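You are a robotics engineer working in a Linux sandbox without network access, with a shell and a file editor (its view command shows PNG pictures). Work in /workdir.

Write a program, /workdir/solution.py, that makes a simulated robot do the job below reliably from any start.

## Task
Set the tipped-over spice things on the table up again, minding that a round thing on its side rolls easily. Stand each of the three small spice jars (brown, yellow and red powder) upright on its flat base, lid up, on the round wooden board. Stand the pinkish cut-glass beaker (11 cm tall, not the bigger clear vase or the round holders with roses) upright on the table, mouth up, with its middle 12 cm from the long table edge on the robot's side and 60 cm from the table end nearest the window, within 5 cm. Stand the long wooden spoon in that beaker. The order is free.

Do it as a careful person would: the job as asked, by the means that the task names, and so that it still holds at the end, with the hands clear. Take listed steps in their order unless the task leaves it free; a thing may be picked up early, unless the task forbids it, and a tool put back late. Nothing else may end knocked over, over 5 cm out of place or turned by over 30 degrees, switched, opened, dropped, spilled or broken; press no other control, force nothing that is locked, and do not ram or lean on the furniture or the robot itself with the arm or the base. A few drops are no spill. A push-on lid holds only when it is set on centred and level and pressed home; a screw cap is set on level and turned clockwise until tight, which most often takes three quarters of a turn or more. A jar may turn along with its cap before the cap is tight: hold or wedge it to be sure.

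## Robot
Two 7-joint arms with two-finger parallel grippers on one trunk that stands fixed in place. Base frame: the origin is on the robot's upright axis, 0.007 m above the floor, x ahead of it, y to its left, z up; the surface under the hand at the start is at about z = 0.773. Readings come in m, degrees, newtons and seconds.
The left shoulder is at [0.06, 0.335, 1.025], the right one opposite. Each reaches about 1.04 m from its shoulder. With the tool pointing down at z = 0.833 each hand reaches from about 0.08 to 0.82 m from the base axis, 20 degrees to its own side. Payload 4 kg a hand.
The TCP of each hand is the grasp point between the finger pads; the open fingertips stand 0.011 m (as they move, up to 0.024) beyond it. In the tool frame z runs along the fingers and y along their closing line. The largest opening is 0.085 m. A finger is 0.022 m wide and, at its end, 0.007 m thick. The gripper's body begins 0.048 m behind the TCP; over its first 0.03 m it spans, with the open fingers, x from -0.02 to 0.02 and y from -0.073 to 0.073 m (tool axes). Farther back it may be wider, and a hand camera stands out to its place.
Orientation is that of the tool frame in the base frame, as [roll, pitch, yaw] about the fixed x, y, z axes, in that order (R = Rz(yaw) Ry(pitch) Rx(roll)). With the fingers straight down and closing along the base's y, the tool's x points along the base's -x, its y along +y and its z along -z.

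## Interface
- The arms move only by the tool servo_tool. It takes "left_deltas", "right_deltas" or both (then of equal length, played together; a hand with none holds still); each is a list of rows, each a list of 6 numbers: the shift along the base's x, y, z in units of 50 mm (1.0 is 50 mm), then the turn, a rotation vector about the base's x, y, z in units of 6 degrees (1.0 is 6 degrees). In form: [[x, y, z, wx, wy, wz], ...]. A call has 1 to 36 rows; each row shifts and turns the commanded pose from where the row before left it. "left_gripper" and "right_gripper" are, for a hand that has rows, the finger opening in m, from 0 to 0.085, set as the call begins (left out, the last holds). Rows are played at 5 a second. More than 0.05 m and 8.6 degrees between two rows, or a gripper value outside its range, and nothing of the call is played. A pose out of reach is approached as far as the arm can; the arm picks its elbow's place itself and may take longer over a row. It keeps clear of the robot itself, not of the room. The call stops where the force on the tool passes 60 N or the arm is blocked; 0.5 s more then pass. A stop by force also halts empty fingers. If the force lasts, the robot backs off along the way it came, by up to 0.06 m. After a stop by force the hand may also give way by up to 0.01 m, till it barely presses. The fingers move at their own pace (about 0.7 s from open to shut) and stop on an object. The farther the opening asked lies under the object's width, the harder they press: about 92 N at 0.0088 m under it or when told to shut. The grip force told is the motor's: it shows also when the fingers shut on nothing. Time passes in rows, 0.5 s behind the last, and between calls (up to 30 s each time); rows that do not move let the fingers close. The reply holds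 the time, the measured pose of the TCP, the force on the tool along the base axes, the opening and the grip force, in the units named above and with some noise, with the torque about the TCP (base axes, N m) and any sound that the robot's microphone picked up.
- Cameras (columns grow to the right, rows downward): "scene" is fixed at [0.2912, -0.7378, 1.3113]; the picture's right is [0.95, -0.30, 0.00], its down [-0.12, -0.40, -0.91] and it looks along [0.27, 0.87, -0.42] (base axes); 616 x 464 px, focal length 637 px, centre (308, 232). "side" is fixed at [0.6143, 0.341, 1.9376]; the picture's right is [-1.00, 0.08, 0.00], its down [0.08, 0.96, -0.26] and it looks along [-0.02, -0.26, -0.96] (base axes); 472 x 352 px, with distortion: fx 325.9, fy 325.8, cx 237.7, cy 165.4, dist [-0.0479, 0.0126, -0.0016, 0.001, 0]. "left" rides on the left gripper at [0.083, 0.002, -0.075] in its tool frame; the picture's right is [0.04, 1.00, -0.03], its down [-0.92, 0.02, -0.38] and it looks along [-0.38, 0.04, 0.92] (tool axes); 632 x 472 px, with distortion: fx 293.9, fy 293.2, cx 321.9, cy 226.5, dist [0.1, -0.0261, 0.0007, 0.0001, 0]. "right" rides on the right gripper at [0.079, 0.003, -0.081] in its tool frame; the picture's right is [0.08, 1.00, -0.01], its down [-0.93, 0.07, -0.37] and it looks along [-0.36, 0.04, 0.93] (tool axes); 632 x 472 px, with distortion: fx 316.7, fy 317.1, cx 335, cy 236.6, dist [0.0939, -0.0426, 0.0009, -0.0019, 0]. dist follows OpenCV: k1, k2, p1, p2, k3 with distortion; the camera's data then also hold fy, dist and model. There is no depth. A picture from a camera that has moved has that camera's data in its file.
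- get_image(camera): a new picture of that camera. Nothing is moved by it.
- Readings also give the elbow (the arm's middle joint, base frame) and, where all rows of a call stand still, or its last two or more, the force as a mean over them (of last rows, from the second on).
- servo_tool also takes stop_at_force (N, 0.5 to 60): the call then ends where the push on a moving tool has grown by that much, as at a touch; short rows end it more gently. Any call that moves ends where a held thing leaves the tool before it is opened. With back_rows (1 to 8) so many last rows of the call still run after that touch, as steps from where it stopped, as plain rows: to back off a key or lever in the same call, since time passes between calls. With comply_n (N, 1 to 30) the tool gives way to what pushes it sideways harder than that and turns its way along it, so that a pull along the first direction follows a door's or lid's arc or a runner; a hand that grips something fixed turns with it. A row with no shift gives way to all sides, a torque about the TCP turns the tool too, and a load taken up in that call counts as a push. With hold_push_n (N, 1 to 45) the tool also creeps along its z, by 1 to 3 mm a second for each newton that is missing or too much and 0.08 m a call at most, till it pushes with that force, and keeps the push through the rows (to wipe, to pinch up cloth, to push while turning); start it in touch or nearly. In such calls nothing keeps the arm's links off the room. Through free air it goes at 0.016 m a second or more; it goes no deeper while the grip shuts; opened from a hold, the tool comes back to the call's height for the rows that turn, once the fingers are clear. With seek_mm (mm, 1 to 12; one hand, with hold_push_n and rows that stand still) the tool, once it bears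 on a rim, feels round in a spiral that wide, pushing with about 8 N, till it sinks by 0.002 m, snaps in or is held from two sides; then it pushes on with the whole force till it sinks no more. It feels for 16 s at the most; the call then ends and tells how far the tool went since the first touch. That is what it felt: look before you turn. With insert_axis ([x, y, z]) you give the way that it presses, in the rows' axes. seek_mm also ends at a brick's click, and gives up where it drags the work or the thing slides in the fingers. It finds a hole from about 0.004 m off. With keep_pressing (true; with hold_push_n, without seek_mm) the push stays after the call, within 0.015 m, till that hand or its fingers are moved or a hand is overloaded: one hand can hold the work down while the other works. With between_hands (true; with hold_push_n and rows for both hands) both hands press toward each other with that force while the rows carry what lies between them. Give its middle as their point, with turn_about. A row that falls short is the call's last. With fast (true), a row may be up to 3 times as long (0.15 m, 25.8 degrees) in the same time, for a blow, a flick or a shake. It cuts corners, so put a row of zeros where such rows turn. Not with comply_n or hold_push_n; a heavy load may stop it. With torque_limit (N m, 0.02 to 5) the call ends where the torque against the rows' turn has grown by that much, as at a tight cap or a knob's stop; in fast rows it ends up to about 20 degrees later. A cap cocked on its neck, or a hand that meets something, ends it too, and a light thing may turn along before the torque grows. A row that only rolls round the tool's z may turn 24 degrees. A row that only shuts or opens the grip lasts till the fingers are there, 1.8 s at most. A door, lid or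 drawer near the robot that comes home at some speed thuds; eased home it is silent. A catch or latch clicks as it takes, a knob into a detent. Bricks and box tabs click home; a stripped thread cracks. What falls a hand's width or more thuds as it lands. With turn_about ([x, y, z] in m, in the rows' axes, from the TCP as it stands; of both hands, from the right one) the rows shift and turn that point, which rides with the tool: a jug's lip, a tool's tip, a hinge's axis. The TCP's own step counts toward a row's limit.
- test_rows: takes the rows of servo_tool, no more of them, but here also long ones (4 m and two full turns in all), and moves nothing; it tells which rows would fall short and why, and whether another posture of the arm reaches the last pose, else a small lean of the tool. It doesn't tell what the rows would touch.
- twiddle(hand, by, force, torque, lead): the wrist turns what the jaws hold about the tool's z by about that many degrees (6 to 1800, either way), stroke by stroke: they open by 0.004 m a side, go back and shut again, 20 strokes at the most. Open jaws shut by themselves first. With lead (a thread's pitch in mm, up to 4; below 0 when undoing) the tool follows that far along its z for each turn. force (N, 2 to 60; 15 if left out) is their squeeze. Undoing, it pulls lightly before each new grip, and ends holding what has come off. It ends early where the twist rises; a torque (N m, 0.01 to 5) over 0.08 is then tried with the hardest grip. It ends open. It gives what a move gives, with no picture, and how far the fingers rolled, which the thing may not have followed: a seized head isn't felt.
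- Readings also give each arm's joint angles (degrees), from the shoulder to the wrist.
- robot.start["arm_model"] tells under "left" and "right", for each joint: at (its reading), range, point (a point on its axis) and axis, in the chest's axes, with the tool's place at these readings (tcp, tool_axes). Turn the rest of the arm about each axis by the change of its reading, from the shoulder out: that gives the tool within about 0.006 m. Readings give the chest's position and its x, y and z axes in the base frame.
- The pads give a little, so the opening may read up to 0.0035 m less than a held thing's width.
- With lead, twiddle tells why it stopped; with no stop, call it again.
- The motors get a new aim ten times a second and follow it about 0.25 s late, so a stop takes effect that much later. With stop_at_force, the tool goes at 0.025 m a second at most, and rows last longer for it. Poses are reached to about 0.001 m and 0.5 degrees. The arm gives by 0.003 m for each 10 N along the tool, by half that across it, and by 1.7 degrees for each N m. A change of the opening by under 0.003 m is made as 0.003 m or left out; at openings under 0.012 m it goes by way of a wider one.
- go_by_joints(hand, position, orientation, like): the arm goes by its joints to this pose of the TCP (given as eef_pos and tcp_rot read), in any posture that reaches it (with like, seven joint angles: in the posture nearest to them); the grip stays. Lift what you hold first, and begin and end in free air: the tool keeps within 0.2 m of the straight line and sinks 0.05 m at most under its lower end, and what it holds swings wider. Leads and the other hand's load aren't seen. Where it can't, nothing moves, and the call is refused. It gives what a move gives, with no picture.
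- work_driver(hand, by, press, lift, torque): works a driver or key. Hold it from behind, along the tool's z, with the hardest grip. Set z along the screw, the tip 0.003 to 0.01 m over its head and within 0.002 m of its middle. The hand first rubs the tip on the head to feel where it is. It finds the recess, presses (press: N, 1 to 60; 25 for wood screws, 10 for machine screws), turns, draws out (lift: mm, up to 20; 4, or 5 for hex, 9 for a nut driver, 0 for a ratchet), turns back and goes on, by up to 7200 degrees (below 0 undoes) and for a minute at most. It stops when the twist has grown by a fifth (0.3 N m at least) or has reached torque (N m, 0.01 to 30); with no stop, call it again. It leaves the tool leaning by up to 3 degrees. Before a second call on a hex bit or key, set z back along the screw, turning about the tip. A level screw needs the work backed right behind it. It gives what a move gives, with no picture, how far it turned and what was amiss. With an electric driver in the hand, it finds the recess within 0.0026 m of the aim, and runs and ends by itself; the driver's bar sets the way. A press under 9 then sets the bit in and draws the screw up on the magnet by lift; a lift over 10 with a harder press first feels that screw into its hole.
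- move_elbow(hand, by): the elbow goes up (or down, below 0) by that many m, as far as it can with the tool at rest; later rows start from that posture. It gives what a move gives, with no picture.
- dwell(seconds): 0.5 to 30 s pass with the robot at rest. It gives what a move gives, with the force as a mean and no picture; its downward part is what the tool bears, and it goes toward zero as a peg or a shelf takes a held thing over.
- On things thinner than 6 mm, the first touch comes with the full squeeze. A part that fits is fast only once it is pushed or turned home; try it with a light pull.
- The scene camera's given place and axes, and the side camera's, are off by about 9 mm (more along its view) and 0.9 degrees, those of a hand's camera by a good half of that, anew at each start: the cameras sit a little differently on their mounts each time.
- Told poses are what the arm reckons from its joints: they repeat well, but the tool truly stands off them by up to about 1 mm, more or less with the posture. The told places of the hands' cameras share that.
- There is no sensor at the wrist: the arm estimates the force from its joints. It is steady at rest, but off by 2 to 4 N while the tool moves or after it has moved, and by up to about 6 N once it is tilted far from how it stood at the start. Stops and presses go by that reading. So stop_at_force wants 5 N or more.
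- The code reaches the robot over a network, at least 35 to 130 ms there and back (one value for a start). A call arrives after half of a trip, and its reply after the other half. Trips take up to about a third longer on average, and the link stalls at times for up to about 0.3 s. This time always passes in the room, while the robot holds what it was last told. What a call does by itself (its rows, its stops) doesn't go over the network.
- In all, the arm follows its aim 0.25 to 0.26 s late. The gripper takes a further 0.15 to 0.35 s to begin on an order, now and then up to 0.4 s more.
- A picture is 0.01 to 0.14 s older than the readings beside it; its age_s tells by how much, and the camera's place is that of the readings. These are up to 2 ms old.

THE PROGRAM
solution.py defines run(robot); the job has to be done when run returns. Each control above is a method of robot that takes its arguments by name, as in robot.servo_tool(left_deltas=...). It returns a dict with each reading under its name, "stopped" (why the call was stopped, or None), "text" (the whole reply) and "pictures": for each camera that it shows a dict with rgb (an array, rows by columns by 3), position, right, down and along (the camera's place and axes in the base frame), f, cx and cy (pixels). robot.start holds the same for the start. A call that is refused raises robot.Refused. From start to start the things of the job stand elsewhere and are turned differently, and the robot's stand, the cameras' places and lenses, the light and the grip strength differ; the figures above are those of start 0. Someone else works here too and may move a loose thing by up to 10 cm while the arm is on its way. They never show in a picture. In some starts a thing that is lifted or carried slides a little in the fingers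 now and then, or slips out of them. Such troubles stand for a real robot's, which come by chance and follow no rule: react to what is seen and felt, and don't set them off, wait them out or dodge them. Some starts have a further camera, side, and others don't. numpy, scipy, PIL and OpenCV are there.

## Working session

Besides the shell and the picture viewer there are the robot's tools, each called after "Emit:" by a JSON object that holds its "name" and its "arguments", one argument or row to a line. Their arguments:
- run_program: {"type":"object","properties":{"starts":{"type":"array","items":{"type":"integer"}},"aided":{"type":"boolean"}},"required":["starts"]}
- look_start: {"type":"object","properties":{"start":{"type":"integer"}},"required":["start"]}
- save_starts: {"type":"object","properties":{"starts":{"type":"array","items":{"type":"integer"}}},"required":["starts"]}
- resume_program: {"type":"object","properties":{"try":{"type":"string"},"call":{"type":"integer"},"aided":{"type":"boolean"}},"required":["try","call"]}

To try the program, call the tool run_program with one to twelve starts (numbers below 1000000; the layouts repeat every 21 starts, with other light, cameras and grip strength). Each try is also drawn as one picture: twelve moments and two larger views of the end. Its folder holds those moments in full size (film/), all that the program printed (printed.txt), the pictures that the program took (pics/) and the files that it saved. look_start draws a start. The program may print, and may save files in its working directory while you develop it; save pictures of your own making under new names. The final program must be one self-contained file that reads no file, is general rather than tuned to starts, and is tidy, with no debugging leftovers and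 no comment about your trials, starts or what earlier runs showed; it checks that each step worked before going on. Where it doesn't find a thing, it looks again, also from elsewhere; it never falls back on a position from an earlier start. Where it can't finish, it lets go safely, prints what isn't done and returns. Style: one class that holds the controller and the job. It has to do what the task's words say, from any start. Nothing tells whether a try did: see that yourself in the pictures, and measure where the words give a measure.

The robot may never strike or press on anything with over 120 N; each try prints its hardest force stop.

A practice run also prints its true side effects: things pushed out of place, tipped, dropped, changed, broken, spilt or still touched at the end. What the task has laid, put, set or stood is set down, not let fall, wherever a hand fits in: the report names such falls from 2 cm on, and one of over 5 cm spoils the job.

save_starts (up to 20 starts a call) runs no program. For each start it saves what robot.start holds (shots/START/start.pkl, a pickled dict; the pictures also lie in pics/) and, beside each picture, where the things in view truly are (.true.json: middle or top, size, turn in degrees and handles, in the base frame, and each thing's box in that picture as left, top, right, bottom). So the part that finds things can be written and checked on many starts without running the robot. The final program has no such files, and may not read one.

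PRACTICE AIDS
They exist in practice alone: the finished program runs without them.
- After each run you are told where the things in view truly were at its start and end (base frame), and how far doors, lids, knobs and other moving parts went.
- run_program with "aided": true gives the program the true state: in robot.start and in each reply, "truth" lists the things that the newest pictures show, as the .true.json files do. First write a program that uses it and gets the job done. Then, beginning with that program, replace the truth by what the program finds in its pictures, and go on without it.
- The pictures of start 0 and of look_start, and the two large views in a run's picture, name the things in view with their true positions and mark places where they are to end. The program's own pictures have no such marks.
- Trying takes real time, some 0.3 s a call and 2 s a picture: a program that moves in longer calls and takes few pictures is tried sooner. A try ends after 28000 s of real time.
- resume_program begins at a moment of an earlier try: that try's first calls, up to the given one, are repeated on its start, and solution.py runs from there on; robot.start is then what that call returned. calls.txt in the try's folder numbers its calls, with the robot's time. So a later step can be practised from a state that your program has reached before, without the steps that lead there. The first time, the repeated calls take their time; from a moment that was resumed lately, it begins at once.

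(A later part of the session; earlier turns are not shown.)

View /workdir/dev/m.png

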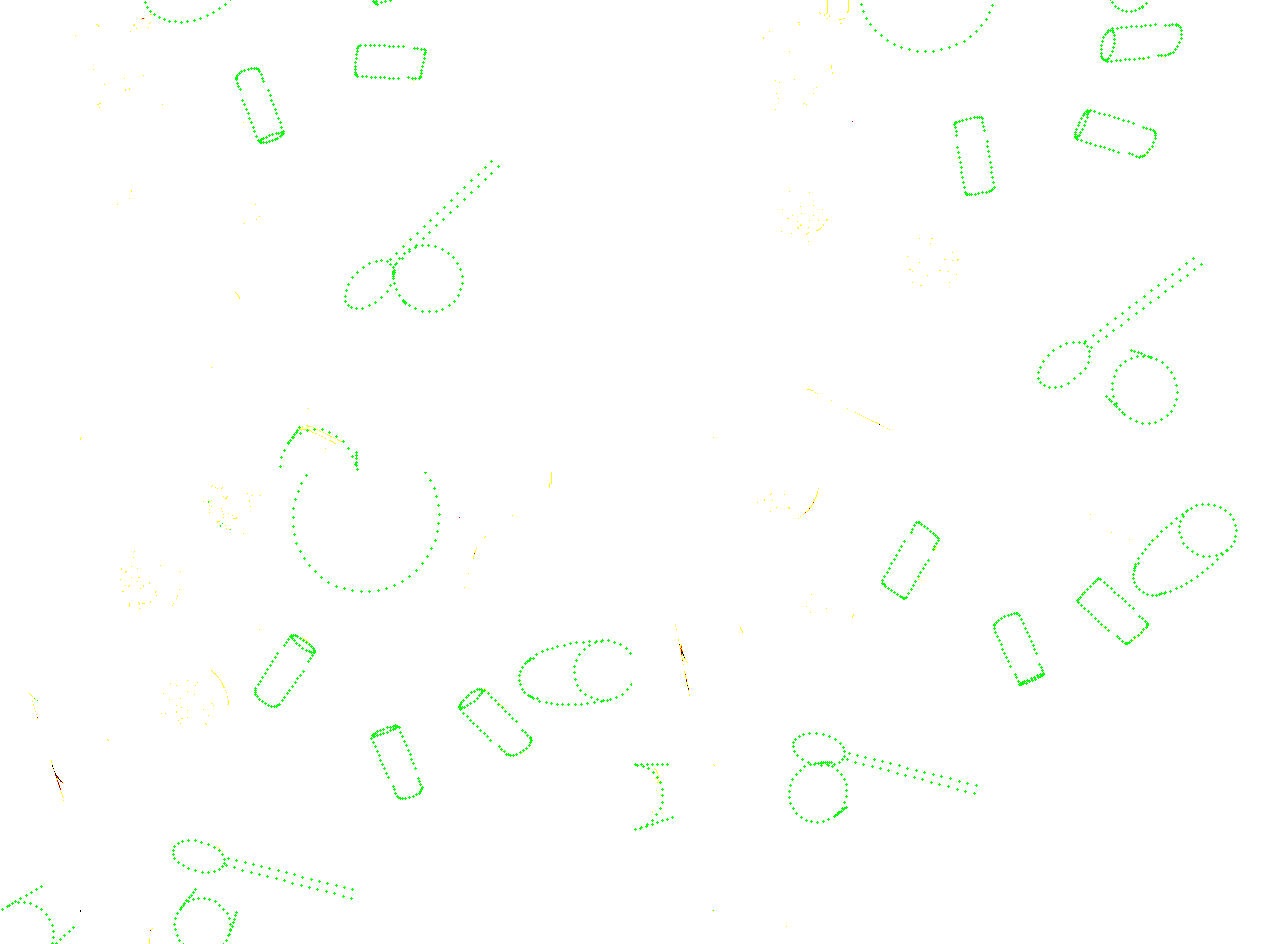

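```bash
cd /workdir; ls; ls dev runs; wc -l dev/p*.py solution.py; cat dev/build.sh
```

```text
dev
pics
runs
shots
solution.py
start0
dev:
ba.py
build.sh
col.py
common.py
cov.py
debug.py
ed.py
load.py
m.png
m_scene0.png
m_scene1.png
m_side0.png
m_side1.png
p0_head.py
p1_move.py
p2_see.py
p3_find.py
p4_plan.py
p5_job.py
per0.py
prof.py
t1.py
t2.py
t3.py
t4.py
t5.py
t6.py
t7.py

runs:
003_start0
004_start0
004_start13
004_start19
004_start4
005_start0
005_start1
005_start11
005_start15
005_start16
005_start17
005_start19
005_start3
005_start5
005_start8
006_start0
006_start15
007_start1
007_start10
007_start11
007_start12
007_start2
007_start3
007_start4
007_start5
007_start6
007_start7
007_start8
007_start9
   110 dev/p0_head.py
   126 dev/p1_move.py
   297 dev/p2_see.py
   179 dev/p3_find.py
   234 dev/p4_plan.py
   173 dev/p5_job.py
    90 dev/per0.py
    45 dev/prof.py
  1190 solution.py
  2444 total
cd /workdir; cat dev/p[0-9]_*.py > solution.py
[ "$1" = final ] || cat dev/debug.py >> solution.py
python -c "import ast;ast.parse(open('/workdir/solution.py').read())" && wc -l solution.py
```

```bash
cd /workdir; cat dev/p0_head.py dev/p1_move.py dev/p2_see.py
```

```text
"""Stands the spice jars on the board, the beaker at its place and the spoon in the beaker.

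The job runs in rounds. Each round looks the table over with both hand cameras, finds the
things by their outlines, and moves one thing that is not yet as it should be. The next
round's look is the check of that step.

A hand's pose is (x, y, z, lean_x, lean_y, spin) in metres and degrees: the fingers lean from
straight down toward the base's x and y, and the spin counts whole turns of the wrist.
A thing's frame has its origin in its foot (the spoon's: the tip of its bowl) and z along it.
"""
import itertools
from contextlib import suppress
from types import SimpleNamespace as Record

import cv2
import numpy as np
from scipy import ndimage
from scipy.optimize import least_squares
from scipy.spatial.transform import Rotation

# The task's measures for the beaker.
FROM_EDGE, FROM_END, WELL_PLACED = 0.12, 0.60, 0.03
MOST_ROUNDS, MOST_DOUBT = 24, 7

# The robot.
SIDE = {"left": 1, "right": -1}
SHOULDER = np.array([0.06, 0.335, 1.025])
UPPER_ARM, FOREARM, WRIST_TO_TCP = 0.42, 0.314, 0.31
WIDE = 0.085
UP = np.array([0.0, 0.0, 1.0])
RISE = np.array([0.0, 0.0, 1.0, 0.0, 0.0, 0.0])
STAND_OFF = 0.085
CARRY_HEIGHT = 0.023
TOUCH = 8.0

# The hand behind its fingers, as boxes in the tool's frame: knuckles, body, camera, its bracket, wrist.
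HAND_BOXES = (((-0.020, 0.020), (-0.066, 0.066), (-0.095, -0.042)),
              ((-0.052, 0.040), (-0.040, 0.040), (-0.150, -0.080)),
              ((0.060, 0.107), (-0.018, 0.018), (-0.118, -0.073)),
              ((0.035, 0.082), (-0.046, 0.046), (-0.172, -0.138)),
              ((-0.047, 0.047), (-0.047, 0.047), (-0.340, -0.150)))

# Poses from which the left hand looks at the table; the right one mirrors them.
# A hand rests at the first, with its joints at about these angles.
STATIONS = np.array([
    (0.45, 0.42, 1.12, 22, -35, -70),
    (0.64, 0.38, 1.13, 18, -32, -60),
    (0.64, 0.16, 1.15, 28, -5, -10),
    (0.42, 0.17, 1.15, 35, -6, -10),
    (0.46, 0.54, 1.15, 22, 4, 0),
])
REST_POSTURE = [-43.0, 11.0, 0.0, 95.0, -40.0, 85.0, 121.0]

# The map of the table: rows along x, columns along y; obstacles are kept grown by each of the margins.
CELL = 0.002
MAP_ORIGIN = np.array([0.22, -1.0])
MAP_SHAPE = (440, 900)
MARGINS = (0.0, 0.004, 0.008, 0.014, 0.024)
TIGHTNESS = (10.0, 3.0, 1.2, 0.5, 0.3)
EDGE_UNIT = np.float32(4096)

# Nominal shapes: sides as lines of (height, radius), rims as (height, radius, way of facing),
# and a flat oval as (height of its middle, half length, half width).
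SHAPES = {
    "jar": dict(sides=[[(0.004, 0.0218), (0.070, 0.0218)], [(0.086, 0.0198), (0.102, 0.0198)]],
                rims=[(0.103, 0.019, 1), (0.001, 0.020, -1)]),
    "beaker": dict(sides=[[(0.003, 0.0327), (0.018, 0.0373), (0.036, 0.0394), (0.056, 0.0404),
                           (0.072, 0.0399), (0.092, 0.0378), (0.108, 0.0353)]],
                   rims=[(0.1105, 0.0348, 1), (0.002, 0.0317, -1)]),
    "spoon": dict(sides=[[(0.088, 0.0052), (0.292, 0.0063)]], oval=(0.042, 0.042, 0.024)),
    "handle": dict(sides=[[(0.125, 0.0054), (0.285, 0.0063)]]),
    "cup": dict(sides=[[(0.050, 0.0365), (0.092, 0.039)]], rims=[(0.094, 0.039, 1)]),
    "bowl": dict(rims=[(0.085, 0.087, 1)]),
    "board": dict(rims=[(0.023, 0.160, 1)]),
}
JAR_RADIUS, LID_MIDDLE = 0.0215, 0.094
BEAKER_RADIUS, BEAKER_HEIGHT, BEAKER_FLOOR = 0.040, 0.111, 0.010
HANDLE_RADIUS, SPOON_LEAN = 0.006, 13
BOARD_RADIUS, BOARD_HEIGHT = 0.160, 0.024

# Where the jars best stand, in degrees round the board from its front toward the robot's left.
JAR_ANGLES = (-42, 6, 54)

# How things are taken: heights along the thing, slants of the fingers toward its foot (the best
# of each first), openings for the approach, and the opening that holds it.
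GRIPS = {
    "jar": Record(heights=(0.066,), slants=(45, 35, 55, 25, 70, 15), openings=(0.066, 0.054), shut=0.036),
    "beaker": Record(heights=(0.101,), slants=(65, 55, 75, 45), openings=(WIDE,), shut=0.068),
    "spoon": Record(heights=(0.17, 0.20, 0.23), slants=(8, 0, 18), openings=(0.036,), shut=0.0),
}


class SpiceTable:
    """The controller and the job. A step that goes wrong raises RuntimeError; the next round looks anew."""

    def __init__(self, robot):
        self.robot = robot
        self.random = np.random.default_rng(0)
        self.shapes = {kind: self.make_shape(**shape) for kind, shape in SHAPES.items()}
        self.cells = MAP_ORIGIN + CELL * np.moveaxis(np.indices(MAP_SHAPE), 0, -1)
        self.seat = {hand: np.zeros(6) for hand in SIDE}
        self.white = {hand: np.ones(3, np.float32) for hand in SIDE}
        self.pose = {}
        self.reading = None
        self.table_z = self.table_axes = self.corner = None
        self.scene = self.relief = None
        self.held_width = 0.0
        self.doubt = 0
        self.failed = []

    # ------------------------------------------------------------------ moving

    @staticmethod
    def axes_of(pose):
        """The tool's axes, as columns, for one pose or many."""
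        pose = np.asarray(pose, float)
        lean = Rotation.from_rotvec(pose[..., 3:] @ [[0, -1, 0], [1, 0, 0], [0, 0, 0]], degrees=True)
        return (lean * Rotation.from_rotvec(pose[..., 5:] * UP, degrees=True)).as_matrix() * [1, -1, -1]

    def pose_of(self, at, axes, spin=0.0):
        """The pose, or poses, with this TCP and these axes, within half a turn of the given spin."""
        fingers = axes[..., 2]
        aside = np.linalg.norm(fingers[..., :2], axis=-1, keepdims=True) + 1e-12
        pose = np.zeros(fingers.shape[:-1] + (6,))
        pose[..., :3] = at
        pose[..., 3:5] = fingers[..., :2] / aside * np.degrees(np.arctan2(aside, -fingers[..., 2:]))
        x = np.einsum("...ij,...i->...j", self.axes_of(pose), axes[..., 0])
        pose[..., 5] = spin + (np.degrees(np.arctan2(-x[..., 1], x[..., 0])) - spin + 180) % 360 - 180
        return pose

    def backed(self, pose, by):
        """A pose drawn back along its fingers."""
        return np.concatenate([pose[..., :3] - by * self.axes_of(pose)[..., 2], pose[..., 3:]], -1)

    @staticmethod
    def mirrored(hand, pose):
        return pose * np.where([0, 1, 0, 0, 1, 1], SIDE[hand], 1)

    @staticmethod
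    def finger_reach(opening):
        """How far the fingertips stand beyond the TCP."""
        return np.interp(opening, (0.01, 0.03, 0.045, 0.06, 0.075, WIDE), (0.024, 0.0232, 0.0217, 0.019, 0.015, 0.011))

    def read(self, reply, ways):
        """Takes in a reply. The spin's whole turns are those of the nearest pose on the hand's way."""
        self.reading = reply
        for hand, way in ways.items():
            at = np.array(reply[hand + "_eef_pos"])
            axes = Rotation.from_euler("xyz", reply[hand + "_tcp_rot"], degrees=True).as_matrix()
            off = np.linalg.norm(way[:, :3] - at, axis=1) + np.linalg.norm(self.axes_of(way) - axes, axis=(1, 2))
            self.pose[hand] = self.pose_of(at, axes, way[off.argmin(), 5])

    def steps(self, hand, poses, shift, turn):
        """Cuts a hand's way through these poses into steps; shift is one limit or one for each leg."""
        way = [self.pose[hand]]
        for pose, most in zip(poses, np.broadcast_to(shift, len(poses))):
            change = pose - way[-1]
            count = max(np.linalg.norm(change[:3]) / most, (np.hypot(*change[3:5]) + abs(change[5])) / turn)
            way += list(np.linspace(way[-1], pose, int(count) + 2)[1:])
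        return np.array(way)

    def rows(self, way):
        axes = Rotation.from_matrix(self.axes_of(way))
        turns = (axes[1:] * axes[:-1].inv()).as_rotvec(degrees=True)
        return np.hstack([np.diff(way[:, :3], axis=0) / 0.05, turns / 6]).tolist()

    def drive(self, goals, shift=0.04, **options):
        """Moves hands through lists of poses. Tells whether they got there without being stopped."""
        ways = {hand: self.steps(hand, poses, shift, 8) for hand, poses in goals.items()}
        count = max(len(way) for way in ways.values()) + 2
        for first in range(0, count - 1, 36):
            part = {hand: np.pad(way, ((0, count - len(way)), (0, 0)), "edge")[first:first + 37]
                    for hand, way in ways.items()}
            reply = self.robot.servo_tool(**{hand + "_deltas": self.rows(way) for hand, way in part.items()},
                                          **options)
            self.read(reply, part)
            if any("out of reach" in name for name in reply):
                raise RuntimeError("the arm fell short of a pose")
            if reply["stopped"]:
                return False
        return True

    def move(self, goals, **options):
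        if not self.drive(goals, **options):
            raise RuntimeError(f"the arm was stopped: {self.reading['stopped']}")

    def set_fingers(self, hand, opening):
        reply = self.robot.servo_tool(**{hand + "_deltas": [[0] * 6] * 5, hand + "_gripper": float(opening)})
        self.read(reply, {hand: self.pose[hand][None]})

    def holds(self, hand):
        return self.reading[hand + "_grasp_force"] > 5 and self.reading[hand + "_gripper_width"] > 0.005

    def holds_firmly(self, hand):
        """A load that has slid to the pads' ends shows in a smaller opening."""
        return self.holds(hand) and self.reading[hand + "_gripper_width"] > self.held_width - 0.0013

    def can_follow(self, hand, poses):
        try:
            reply = self.robot.test_rows(**{hand + "_deltas": self.rows(self.steps(hand, poses, 0.5, 40))})
        except self.robot.Refused:
            return False
        return "every row is in reach" in reply

    def station(self, hand, pose):
        """A hand's pose for looking, raised over the tallest thing known."""
        lack = 0 if self.relief is None else self.table_z + self.relief[0].max() + 0.10 - pose[2]
        return self.mirrored(hand, pose + RISE * max(lack, 0))

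    def watch(self, hand, point):
        """Turns a resting hand so that its camera shows that point."""
        x, y, z = point - self.pose[hand][:3] - 0.1 * UP
        heading, lean = np.arctan2(y, x), np.degrees(np.arctan2(np.hypot(x, y), -z))
        pose = np.r_[self.pose[hand][:3], lean * np.cos(heading), lean * np.sin(heading), np.degrees(heading)]
        if self.can_follow(hand, [pose]):
            self.move({hand: [pose]})

    def rest(self):
        """Brings the empty hands, the lower one first, up and to their resting places in the usual posture."""
        for hand in sorted(SIDE, key=lambda hand: self.pose[hand][2]):
            home = self.station(hand, STATIONS[0])
            turn = Rotation.from_matrix(self.axes_of(home)).as_euler("xyz", degrees=True)
            x, y, z, *lean, spin = self.pose[hand]
            aloft = np.r_[min(x, 0.62), y, max(z, home[2]), np.multiply(lean, 40 / max(np.hypot(*lean), 40)), spin]
            for stop in (aloft, home):
                with suppress(RuntimeError):
                    self.move({hand: self.overhead(self.pose[hand], stop) if self.scene else [stop]})
                with suppress(self.robot.Refused):
                    if self.pose[hand][2] > home[2] - 0.08:
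                        reply = self.robot.go_by_joints(hand=hand, position=home[:3].tolist(),
                                                        orientation=turn.tolist(), like=REST_POSTURE)
                        self.read(reply, {hand: home[None]})
                        break
            if np.linalg.norm(self.pose[hand][:3] - home[:3]) > 0.05:
                raise RuntimeError(f"the {hand} arm did not get to its resting place")

    # ------------------------------------------------------------------ pictures

    def look(self, hands=tuple(SIDE)):
        """Takes a picture with each of these hands' cameras."""
        return [self.make_view(hand, self.robot.get_image(camera=hand)["pictures"][hand]) for hand in hands]

    def make_view(self, hand, picture):
        """Straightens a hand camera's picture and masks that hand's fingers in it."""
        lens = np.array([[picture["f"], 0, picture["cx"]],
                         [0, picture.get("fy", picture["f"]), picture["cy"]], [0, 0, 1]])
        raw = np.ascontiguousarray(picture["rgb"], np.uint8)
        maps = cv2.initUndistortRectifyMap(lens, np.array(picture.get("dist", np.zeros(5)), float),
                                           None, lens, raw.shape[1::-1], cv2.CV_32FC1)
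        axes = np.column_stack([picture[name] for name in ("right", "down", "along")])
        view = Record(hand=hand, lens=lens, told_at=np.array(picture["position"], float),
                      told_axes=Rotation.from_matrix(axes).as_matrix())
        view.rgb = cv2.remap(raw, *maps, cv2.INTER_CUBIC, borderMode=cv2.BORDER_REPLICATE)
        self.correct(view)

        free = cv2.remap(np.ones(raw.shape[:2], np.uint8), *maps, cv2.INTER_NEAREST)
        half = self.reading[hand + "_gripper_width"] / 2
        pad = ((-0.015, 0.015), (half - 0.003, half + 0.018), (-0.03, self.finger_reach(2 * half) + 0.005))
        knuckle = ((-0.022, 0.022), (half - 0.003, 0.078), (-0.055, -0.02))
        pose = self.pose[hand]
        for box, side in itertools.product((pad, knuckle), (1, -1)):
            corners = np.array(list(itertools.product(*box))) * [1, side, 1]
            pixels = self.project(view, pose[:3] + corners @ self.axes_of(pose).T)
            cv2.fillConvexPoly(free, cv2.convexHull(pixels.astype(np.int32)), 0)
        view.free = cv2.erode(free, np.ones((5, 5)), borderValue=0)

        # Edges are kept as vectors of twice their angle, so that mere texture averages out.
        tones = cv2.GaussianBlur(np.log(np.float32(view.rgb) / 255 + 0.15), (0, 0), 0.7)
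        dx, dy = cv2.Scharr(tones, -1, 1, 0) / 32, cv2.Scharr(tones, -1, 0, 1) / 32
        steep = np.sqrt((dx * dx + dy * dy).mean(2)) + 1e-6
        weight = view.free / (steep * ((steep + cv2.GaussianBlur(steep, (0, 0), 2.5)) / 2 + 0.02))
        edges = np.dstack([(dx * dx - dy * dy).mean(2) * weight, 2 * (dx * dy).mean(2) * weight, view.free])
        view.sharp = np.int16(EDGE_UNIT * edges)
        view.soft = cv2.GaussianBlur(view.sharp, (0, 0), 2.5)
        return view

    def correct(self, view):
        """Applies what is known of a camera's true seat and colour cast."""
        seat = self.seat[view.hand]
        view.at = view.told_at + view.told_axes @ seat[:3]
        view.axes = view.told_axes @ Rotation.from_rotvec(seat[3:]).as_matrix()
        view.colour = cv2.convertScaleAbs(cv2.GaussianBlur(view.rgb, (0, 0), 0.8) * self.white[view.hand])

    @staticmethod
    def project(view, points):
        rays = (points - view.at) @ (view.axes @ view.lens.T)
        return (rays[..., :2] / np.maximum(rays[..., 2:], 0.005)).astype(np.float32)

    @staticmethod
    def hsv(rgb):
        """Hue (degrees, from -60), saturation and value."""
        flat = cv2.cvtColor(np.float32(rgb).reshape(-1, 1, 3) / 255, cv2.COLOR_RGB2HSV).reshape(np.shape(rgb))
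        return (flat[..., 0] + 60) % 360 - 60, flat[..., 1], flat[..., 2]

    def balance_white(self, views):
        """Takes each camera's colour cast from the bright, nearly grey things that it shows."""
        for hand in SIDE:
            pixels = np.vstack([view.rgb[view.free > 0][::7] for view in views if view.hand == hand]) / 255
            pixels = pixels[pixels.max(1) < 0.98]
            for tint in (0.3, 0.15):
                balanced = pixels * self.white[hand]
                grey = pixels[balanced.min(1) > (1 - tint) * balanced.max(1)]
                white = np.median(grey[grey.mean(1) >= np.percentile(grey.mean(1), 80)], 0)
                self.white[hand] = white.mean() / white

    @staticmethod
    def match_features(views):
        """Gives pairs of view numbers and, for each pair, two camera rays to the same spot."""
        sift = cv2.SIFT_create(1500, contrastThreshold=0.015, enable_precise_upscale=True)
        rays, looks = [], []
        for view in views:
            spots, look = sift.detectAndCompute(np.uint8(255 * (view.rgb.mean(2) / 255) ** 0.6), view.free)
            rays.append(np.array([(*spot.pt, 1) for spot in spots]) @ np.linalg.inv(view.lens).T)
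            looks.append(np.sqrt(look / look.sum(1, keepdims=True)))
        pairs, sights = [], []
        for i, j in itertools.combinations(range(len(views)), 2):
            alike = looks[i] @ looks[j].T
            own, other = np.arange(len(alike)), alike.argmax(1)
            best, mutual = alike[own, other], alike.argmax(0)[other] == own
            alike[own, other] = 0
            for k in own[mutual & (1 - best < 0.6 * (1 - alike.max(1)))]:
                pairs.append((i, j))
                sights.append((rays[i][k], rays[j][other[k]]))
        return np.array(pairs), np.array(sights)

    def calibrate(self, views):
        """Finds how the hand cameras truly sit, by making their rays meet, and the table's height."""
        pairs, sights = self.match_features(views)
        camera = np.array([list(SIDE).index(view.hand) for view in views])
        told_at = np.array([view.told_at for view in views])
        told_axes = np.array([view.told_axes for view in views])
        unit = np.repeat([0.005, 0.01], 3)

        def meet(guess, chosen):
            seats = (guess.reshape(2, 6) * unit)[camera]
            at = (told_at + np.einsum("nij,nj->ni", told_axes, seats[:, :3]))[pairs[chosen]]
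            axes = told_axes @ Rotation.from_rotvec(seats[:, 3:]).as_matrix()
            a, b = np.einsum("nkij,nkj->kni", axes[pairs[chosen]], sights[chosen])
            base, normal = at[:, 1] - at[:, 0], np.cross(a, b)
            area = (normal * normal).sum(1) + 1e-12
            far_a, far_b = ((np.cross(base, ray) * normal).sum(1) / area for ray in (b, a))
            miss = 300 * (base * normal).sum(1) / np.sqrt(area) / (np.hypot(far_a, far_b) + 1e-9)
            return miss, at[:, 0] + a * far_a[:, None], np.minimum(far_a, far_b)

        guess = np.zeros(12)
        for pixels in (10, 1.5):
            miss, _, far = meet(guess, slice(None))
            good = (abs(miss) < pixels) & (far > 0.2) & (far < 2)
            guess = least_squares(lambda g: np.r_[meet(g, good)[0], 0.3 * g], guess,
                                  loss="soft_l1", f_scale=0.3).x
        miss, spots, _ = meet(guess, good)
        heights = spots[(abs(miss) < 0.6) & (spots[:, 0] < 0.66), 2]
        levels = np.arange(0.66, 0.90, 0.0005)
        votes = np.exp(-((heights[:, None] - levels) / 0.0015) ** 2).sum(0)
        peaks = (votes == ndimage.maximum_filter1d(votes, 15)) & (votes > 0.5 * votes.max())
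        self.table_z = levels[peaks][0]
        self.seat = dict(zip(SIDE, guess.reshape(2, 6) * unit))
        self.balance_white(views)
        for view in views:
            self.correct(view)

    # ------------------------------------------------------------------ maps

    def flatten(self, view, image, height):
        """Redraws a view's image on the map, as if all in it lay at that height over the table."""
        plane = np.column_stack([(0, CELL, 0), (CELL, 0, 0), np.r_[MAP_ORIGIN, self.table_z + height] - view.at])
        warp = view.lens @ view.axes.T @ plane
        flat = cv2.warpPerspective(image, warp, MAP_SHAPE[::-1], flags=cv2.INTER_LINEAR | cv2.WARP_INVERSE_MAP)
        rows, columns = np.ogrid[:MAP_SHAPE[0], :MAP_SHAPE[1]]
        flat[warp[2, 0] * columns < -warp[2, 1] * rows - warp[2, 2]] = 0
        return flat

    def top_view(self, views, height):
        """The views' median colour of each map cell at that height; black where none shows it."""
        seen = np.array([self.flatten(view, view.free, height) > 0 for view in views])
        stack = np.array([self.flatten(view, view.colour, height) for view in views])
        stack |= np.uint8(255) * ~seen[..., None]
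        stack.sort(0)
        middle = np.maximum(seen.sum(0) - 1, 0) // 2
        return np.take_along_axis(stack, middle[None, ..., None], 0)[0] * seen.any(0)[..., None]

    def places(self, mask, height, step):
        """Points on a grid of that many cells where the mask is set."""
        cells = np.argwhere(mask[::step, ::step]) * step
        return np.column_stack([MAP_ORIGIN + cells * CELL, np.full(len(cells), self.table_z + height)])

    def on_table(self, points):
        """Distances of points from the table's near edge and from its end at the window."""
        return np.moveaxis((points[..., :2] - self.corner) @ self.table_axes, -1, 0)

    @staticmethod
    def disc(radius):
        cells = 2 * round(radius / CELL) + 1
        return cv2.getStructuringElement(cv2.MORPH_ELLIPSE, (cells, cells))

    # ------------------------------------------------------------------ outlines

    @staticmethod
    def make_shape(sides=(), rims=(), oval=None):
        """Samples a shape: stations on its round sides, points on its edges, and its whole skin."""
        stations, edges, skin = [], [], []

        def circle(count):
            return [np.array([np.cos(a), np.sin(a), 0]) for a in np.arange(count) * 2 * np.pi / count]

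        for line in sides:
            heights, radii = np.transpose(line)
            along = np.linspace(heights[0], heights[-1], min(3 + int(np.ptp(heights) / 0.009), 16))
            wide = np.interp(along, heights, radii)
            stations += [(*station, side) for station in zip(along, wide, np.gradient(wide, along))
                         for side in (1, -1)]
            skin += [UP * height + out * np.interp(height, heights, radii)
                     for height in np.arange(heights[0], heights[-1] + 0.003, 0.004)
                     for out in circle(int(1600 * radii.max()))]
        for height, radius, facing in rims:
            edges += [(UP * height + out * radius, np.cross(UP, out), UP * facing, out)
                      for out in circle(int(14 + 450 * radius))]
            skin += [UP * height + out * radius for out in circle(int(1600 * radius))]
        if oval:
            middle, half_length, half_width = oval
            face = np.array([1.0, 0, 0])
            for c, s, _ in circle(24):
                point = np.array([0.004, s * half_width, middle + c * half_length])
                edges.append((point, (0, c * half_width, -s * half_length), face, -face))
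            skin += [(x, s * half_width * part, middle + c * half_length * part)
                     for c, s, _ in circle(50) for x, part in ((0.008, 1), (-0.004, 0.5))]
        return Record(stations=np.float32(stations).reshape(-1, 4).T,
                      edges=np.float32(edges).reshape(-1, 4, 3).transpose(1, 0, 2), skin=np.array(skin))

    def outline(self, kind, view, at, axes, size):
        """For many poses of a shape: its outline's points and normals in a camera's frame, and which show."""
        shape = self.shapes[kind]
        foot = np.float32((at - view.at) @ view.axes / size[:, None])
        turned = np.float32(axes.transpose(0, 2, 1) @ view.axes)
        eye = -np.einsum("nij,nj->ni", turned, foot)

        point, tangent, face, flank = shape.edges
        sight = point - eye[:, None]
        shows = ((sight * face).sum(2) < 0) | ((sight * flank).sum(2) < 0)

        height, radius, slope, side = shape.stations
        aside = np.hypot(eye[:, :1], eye[:, 1:2]) + 1e-6
        cos = (radius + slope * (eye[:, 2:] - height)) / aside
        sin = side * np.sqrt(np.maximum(1 - cos * cos, 0))
        out_x = (cos * eye[:, :1] - sin * eye[:, 1:2]) / aside
        out_y = (cos * eye[:, 1:2] + sin * eye[:, :1]) / aside
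        grazing = np.dstack(np.broadcast_arrays(radius * out_x, radius * out_y, height)) - eye[:, None]
        normal = np.dstack(np.broadcast_arrays(out_x, out_y, -slope))
        return (np.hstack([sight, grazing]) @ turned, np.hstack([np.cross(sight, tangent), normal]) @ turned,
                np.hstack([shows, abs(cos) < 1]))

    def support(self, kind, views, at, axes, size=1.0, edges="sharp"):
        """How well the pictures' edges follow a shape's outline, for many poses: 0 not at all, about 1 fully."""
        axes, size = np.broadcast_to(axes, (len(at), 3, 3)), np.broadcast_to(size, len(at))
        total, count = np.zeros(len(at)), np.full(len(at), 3.0 * len(views))
        for view in views:
            pixels = self.project(view, at + 0.05 * axes[:, :, 2])
            framed = np.flatnonzero((abs(pixels - view.lens[:2, 2]) < 1.3 * view.lens[:2, 2]).all(1))
            for some in (framed[i:i + 1000] for i in range(0, len(framed), 1000)):
                sight, normal, shows = self.outline(kind, view, at[some], axes[some], size[some])
                pixels = sight @ np.float32(view.lens[:2].T) / np.maximum(sight[..., 2:], 0.005)
                found = cv2.remap(getattr(view, edges), pixels, None, cv2.INTER_LINEAR) / EDGE_UNIT
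                x, y = normal[..., 0], normal[..., 1]
                along = (found[..., 0] * (x * x - y * y) + found[..., 1] * 2 * x * y) / (x * x + y * y + 1e-12)
                total[some] += (along * shows).sum(1)
                count[some] += (found[..., 2] * shows).sum(1)
        return total / count

    def fit(self, thing, views, shifts=((0.004, 0, 0), (0, 0.004, 0)), turns=(), growth=0.0, pivot=0.05):
        """Gives the thing as it best fits the pictures nearby.

        It may move by about the given shifts, turn by about the given angles (radians) round its own
        x and y at the pivot's height, and change its size by about the growth.
        """
        ways = np.array([(*shift, 0, 0, 0, 0) for shift in shifts]
                        + [(0, 0, 0, *turn * axis, 0) for turn, axis in zip(turns, thing.axes.T)]
                        + [(0, 0, 0, 0, 0, 0, growth)])

        def posed(amounts):
            change = amounts @ ways
            axes = Rotation.from_rotvec(change[:, 3:6]).as_matrix() @ thing.axes
            return (thing.at + change[:, :3] + pivot * (thing.axes[:, 2] - axes[:, :, 2]), axes,
                    np.clip(thing.size + change[:, 6], 0.88, 1.12))

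        amounts = self.random.normal(size=(40 * len(ways), len(ways)))
        amounts[0] = 0
        for edges in ["soft"] * 2 + ["sharp"] * 4:
            scores = self.support(thing.kind, views, *posed(amounts), edges)
            best = amounts[np.argsort(0.002 * (amounts ** 2).sum(1) - scores)[:4 * len(ways)]]
            spread = 1.3 * np.cov(best.T) + 0.002 * np.eye(len(ways))
            amounts = np.vstack([best, self.random.multivariate_normal(best[:3].mean(0), spread, 20 * len(ways))])
        (at,), (axes,), (size,) = posed(best[:1])
        return self.changed(thing, at=at, axes=axes, size=size, score=scores.max())

    def search(self, kind, views, points, axes, count, pivot=0.0, **freedom):
        """Tries a shape with its pivot at all points in all orientations, and fits the best few."""
        points, axes = np.repeat(points, len(axes), 0), np.tile(axes, (len(points), 1, 1))
        at = points - pivot * axes[:, :, 2]
        scores = self.support(kind, views, at, axes, edges="soft")
        found = []
        while len(found) < count and len(scores) and scores.max() > 0.05:
            k = scores.argmax()
            found.append(self.fit(Record(kind=kind, at=at[k], axes=axes[k], size=1.0), views, **freedom))
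            scores[np.linalg.norm(points - points[k], axis=1) < 0.025] = 0
        return sorted(found, key=lambda thing: -thing.score)

    @staticmethod
    def changed(record, **changes):
        return Record(**{**vars(record), **changes})

    @staticmethod
    def orientations(tip, step):
        """A thing's axes when tipped by that many degrees from upright, toward all sides."""
        return Rotation.from_euler("yz", [(-tip, way) for way in np.arange(0, 360, step)], degrees=True).as_matrix()

    @staticmethod
    def stands(thing):
        return thing.axes[2, 2] > 0.7

    def colours(self, thing, views, low, high, radius):
        """Hue, saturation and value of the pixels that show a thing between two heights along it."""
        pixels = [np.zeros((1, 3))]
        along, across = np.meshgrid(np.linspace(low, high, 7), np.linspace(-radius, radius, 7))
        axis = thing.axes[:, 2]
        for view in views:
            sideways = np.cross(axis, thing.at - view.at)
            if np.linalg.norm(sideways) > 0.45 * np.linalg.norm(thing.at - view.at):
                sideways /= np.linalg.norm(sideways)
                spots = self.project(view, thing.at + along[..., None] * axis + across[..., None] * sideways)
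                free = cv2.remap(view.free, spots, None, cv2.INTER_NEAREST) > 0
                pixels.append(cv2.remap(view.colour, spots, None, cv2.INTER_LINEAR)[free])
        return self.hsv(np.vstack(pixels))
```

```bash
cd /workdir; cat dev/p3_find.py
```

```text
    # ------------------------------------------------------------------ finding things

    def find_corner(self, top):
        """Finds the table's near edge by its darkness, and its end on the robot's right by the wood's grain."""
        tones = np.dstack([np.log(np.float32(top).mean(2) / 255 + 0.05), np.float32(top.max(2) > 0)])

        def sample(ahead, along, frame):
            points = np.stack(np.meshgrid(ahead, along, indexing="ij"), -1) @ frame.T
            found = cv2.remap(tones, np.float32((points - MAP_ORIGIN)[..., ::-1] / CELL), None, cv2.INTER_LINEAR)
            return np.ma.masked_array(found[..., 0], found[..., 1] < 0.999)

        ahead = np.arange(0.25, 0.62, CELL)
        frames = Rotation.from_euler("z", np.arange(-16, 16, 0.25), degrees=True).as_matrix()[:, :2, :2]
        strips = (sample(ahead, np.arange(-0.6, 0.6, 0.015), frame) for frame in frames)
        darkening = np.array([(strip[:-4] - strip[4:]).clip(-0.5, 0.5).filled(0).mean(1) for strip in strips])
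        turn, k = np.unravel_index(darkening.argmax(), darkening.shape)
        frame, near = frames[turn], ahead[k + 2]

        along = np.arange(-1.0, -0.2, CELL)
        strip = sample(near + 0.02 + CELL * np.arange(90), along, frame).reshape(-1, 3, len(along)).mean(1)
        grain = np.ma.log(np.ma.median(abs(strip[:, :-6] + strip[:, 6:] - 2 * strip[:, 3:-3]), 0) + 0.003)
        along, grain = along[6:][~np.ma.getmaskarray(grain)], grain.compressed()
        before = np.arange(1, len(grain))
        split = (np.cumsum(grain.mean() - grain)[:-1] / np.sqrt(before * before[::-1])).argmax() + 1
        if darkening.max() < 0.15 or grain[split:].mean() - grain[:split].mean() < 0.4:
            raise RuntimeError("the table's corner was not found")
        self.table_axes, self.corner = frame, frame @ (near, along[split])

    def find_board(self, views):
        """Finds the round board and the glass bowl on it."""
        hue, saturation, value = self.hsv(self.top_view(views, BOARD_HEIGHT))
        wood = np.float32((hue > 5) & (hue < 38) & (saturation > 0.4) & (value > 0.25))
        cover = cv2.filter2D(wood, -1, np.float32(self.disc(BOARD_RADIUS)), borderType=cv2.BORDER_CONSTANT)
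        boards = self.search("board", views, self.places(cover > 0.93 * cover.max(), 0, 2), [np.eye(3)], 1,
                             growth=0.03)
        if not boards or boards[0].score < 0.15:
            raise RuntimeError("the board was not found")
        middle = np.linalg.norm(self.cells - boards[0].at[:2], axis=2) < 0.12
        bowls = self.search("bowl", views, self.places(middle, BOARD_HEIGHT, 2), [np.eye(3)], 3,
                            shifts=0.004 * np.eye(3), growth=0.04)
        return boards[0], bowls[:1]

    def find_jars(self, views, board):
        """Finds the jars by their lids: standing, lying, or propped up at one end."""
        lids = []
        for view in views:
            hue, saturation, value = self.hsv(view.colour)
            lid = (hue > 14) & (hue < 70) & (saturation > 0.33) & (value > 0.52)
            lids.append(np.dstack([lid * view.free, view.free]))
        from_board = np.linalg.norm(self.cells - board.at[:2], axis=2) - BOARD_RADIUS * board.size
        table = (self.on_table(self.cells)[0] > -0.05) & (from_board > 0.005)
        rim = (abs(from_board - 0.02) < 0.07) | table & (self.doubt > 0)
        postures = [(floor, region, tip) for floor, region in ((0, table), (BOARD_HEIGHT, from_board < 0.03))
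                    for tip in (0, 90)] + [(0, rim, tip) for tip in (58, 68, 78, 102, 112, 122)]
        found = []
        for floor, region, tip in postures:
            height = floor + LID_MIDDLE * max(np.cos(np.radians(tip)), 0) + JAR_RADIUS * np.sin(np.radians(tip))
            votes = cv2.blur(np.float32(sum(self.flatten(view, lid, height) for view, lid in zip(views, lids))), (5, 5))
            points = self.places(region & (votes[..., 0] > 0.5 * votes[..., 1] / (1 + self.doubt) + 0.3), height, 3)
            if tip == 0:
                found += self.search("jar", views, points, [np.eye(3)], 6, LID_MIDDLE, shifts=0.003 * np.eye(3))
            elif tip == 90:
                found += self.search("jar", views, points, self.orientations(tip, 10), 7, LID_MIDDLE, turns=[0.08])
            else:
                propped = self.search("jar", views, points, self.orientations(tip, 10), 2, LID_MIDDLE,
                                      shifts=0.003 * np.eye(3), turns=[0.08, 0.06])
                found += [self.changed(jar, score=jar.score - 0.06) for jar in propped if abs(jar.axes[2, 2]) > 0.1]
        jars = []
        for jar in sorted(found, key=lambda jar: -jar.score):
            hue, saturation, value = self.colours(jar, views, 0.090, 0.099, 0.015)
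            coloured = (hue > 10) & (hue < 70) & (saturation > 0.3) & (value > 0.35)
            if jar.score > 0.5 and coloured.mean() > 0.3 and all(self.gap(jar, other) > 0.03 for other in jars):
                jars.append(jar)
        return jars[:3]

    @staticmethod
    def gap(vessel, other):
        """The least distance between the axes of two jars or glasses."""
        a, b = (thing.at + np.linspace(0.015, 0.088, 8)[:, None] * thing.axes[:, 2] for thing in (vessel, other))
        return np.linalg.norm(a[:, None] - b, axis=2).min()

    def is_pinkish(self, beaker, views):
        hue, saturation, value = self.colours(beaker, views, 0.02, 0.08, 0.028)
        return np.mean((hue < 25) & (saturation < 0.35) & (value > 0.2)) > 0.4

    def find_glasses(self, views, board, jars):
        """Finds the beaker, and the tumblers, mugs and tins that must not be knocked."""
        from_edge = self.on_table(self.cells)[0]
        near = (from_edge > 0.01) & (from_edge < 0.45) & (np.linalg.norm(self.cells - board.at[:2], axis=2) > 0.18)
        points = self.places(near, 0, 4)

        def first_true(guesses):
            return next((guess for guess in guesses if guess.score > 0.5 and self.is_pinkish(guess, views)), None)

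        beaker = first_true(self.search("beaker", views, points, [np.eye(3)], 5, growth=0.025))
        beaker = beaker or first_true(self.search("beaker", views, self.places(near, BEAKER_RADIUS, 6),
                                                  self.orientations(90, 15), 5, 0.055, turns=[0.1], growth=0.02))
        cups = []
        for cup in self.search("cup", views, points, [np.eye(3)], 14, shifts=0.004 * np.eye(3), growth=0.04):
            if (cup.score > (0.24 if self.on_table(cup.at)[0] < 0.22 else 0.42)
                    and all(self.gap(cup, thing) > 0.06 for thing in jars + [beaker] if thing)
                    and all(self.gap(cup, other) > 0.1 for other in cups)):
                cups.append(cup)
        return beaker, cups

    def is_wooden(self, spoon, views):
        hue, saturation, value = self.colours(spoon, views, 0.13, 0.28, 0.002)
        return np.mean((hue > 10) & (hue < 55) & (saturation > 0.15) & (value > 0.3)) > 0.5

    def find_spoon(self, views, beaker):
        """Finds the spoon: by its handle if it stands in the beaker, else by its pale bowl."""
        if beaker and self.stands(beaker):
            offsets = np.array(list(itertools.product(np.arange(-0.024, 0.025, 0.008), repeat=2)))
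            points = beaker.at + np.column_stack([offsets, np.full(len(offsets), BEAKER_HEIGHT)])
            leans = np.vstack([self.orientations(tip, 150 / tip) for tip in range(3, 36, 3)])
            for handle in self.search("handle", views, points, leans, 2, 0.105, turns=[0.02, 0.02]):
                if handle.score > 0.45 and self.is_wooden(handle, views):
                    return self.changed(handle, kind="spoon")
        from_edge = self.on_table(self.cells)[0]
        spoons = []
        for tip in (90, 86, 94, 82, 98, 77, 103, 71, 65, 110):
            height = HANDLE_RADIUS + max(np.cos(np.radians(tip)) * np.array([0.03, -0.25]))
            hue, saturation, value = self.hsv(self.top_view(views, height + 0.004))
            pale = np.float32((hue > 15) & (hue < 50) & (saturation > 0.18) & (saturation < 0.55) & (value > 0.48))
            bowls = (cv2.blur(pale, (15, 15)) > 0.8 / (1 + self.doubt)) & (from_edge > -0.12) & (from_edge < 0.5)
            flat = tip == 90
            found = self.search("spoon", views, self.places(bowls, height, 4), self.orientations(tip, 3), 3, 0.042,
                                shifts=0.004 * np.eye(3)[:3 - flat], turns=[0.02] * (2 - flat), growth=0.02)
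            spoons += [spoon for spoon in found if spoon.score > 0.5 and self.is_wooden(spoon, views)]
            if any(spoon.score > 0.8 for spoon in spoons):
                break
        return max(spoons, key=lambda spoon: spoon.score, default=None)

    def without(self, view, things):
        """A view in which these things are masked."""
        hidden = np.zeros_like(view.free)
        for thing in things:
            skin = self.shapes[thing.kind].skin
            for part in (skin[skin[:, 2] < 0.11], skin[skin[:, 2] > 0.08]):
                pixels = self.project(view, thing.at + thing.size * part @ thing.axes.T)
                cv2.fillConvexPoly(hidden, cv2.convexHull(np.int32(pixels)), 1)
        return self.changed(view, free=view.free * (1 - cv2.dilate(hidden, np.ones((7, 7)))))

    def find_clutter(self, views, board, things):
        """Heights assumed for whatever else shows on the table: dishes are low, all the rest may be tall."""
        from_edge, from_end = self.on_table(self.cells)
        top = self.top_view([self.without(view, things) for view in views], 0)
        _, saturation, value = self.hsv(cv2.blur(top, (3, 3)))
        front = np.ma.masked_array(value, (from_edge < 0.01) | (from_edge > 0.2) | (value == 0))
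        bare = ndimage.median_filter(np.ma.median(front, 0).filled(1), 125)
        odd = np.uint8(((value > 1.6 * bare) | (saturation > 0.55)) & (from_edge > 0.01) & (from_end > 0.01))
        known = np.uint8(sum(self.height_of(thing) for thing in things + [board]) > 0)
        odd = cv2.morphologyEx(odd * (1 - cv2.dilate(known, self.disc(0.016))), cv2.MORPH_OPEN, self.disc(0.004))
        blobs, count = ndimage.label(odd)
        middles = np.array(ndimage.mean(from_edge, blobs, np.arange(count + 1)))
        heights = odd * np.where(middles[blobs] < 0.18, 0.12, 0.028)
        behind = (from_edge > self.on_table(board.at)[0] - 0.03) & (known == 0)
        return np.float32(np.where(behind, 0.2, heights))

    def tour(self):
        """Takes pictures from all stations; after a doubtful round, from somewhat different ones."""
        views = []
        for station in STATIONS:
            station = station + min(self.doubt, 2) * self.random.uniform(-1, 1, 6) * (0.02, 0.01, 0, 3, 3, 6)
            self.move({hand: [self.station(hand, station)] for hand in SIDE}, left_gripper=WIDE, right_gripper=WIDE)
            views += self.look()
        return views

    def understand(self, views):
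        """Finds everything on the table that matters."""
        board, bowls = self.find_board(views)
        jars = self.find_jars(views, board)
        beaker, cups = self.find_glasses(views, board, jars)
        spoon = self.find_spoon(views, beaker)
        things = [thing for thing in jars + [beaker, spoon] + bowls if thing]
        self.scene = Record(board=board, jars=jars, beaker=beaker, spoon=spoon, things=things + cups,
                            clutter=self.find_clutter(views, board, things))
        self.map_obstacles(self.scene.things)
```

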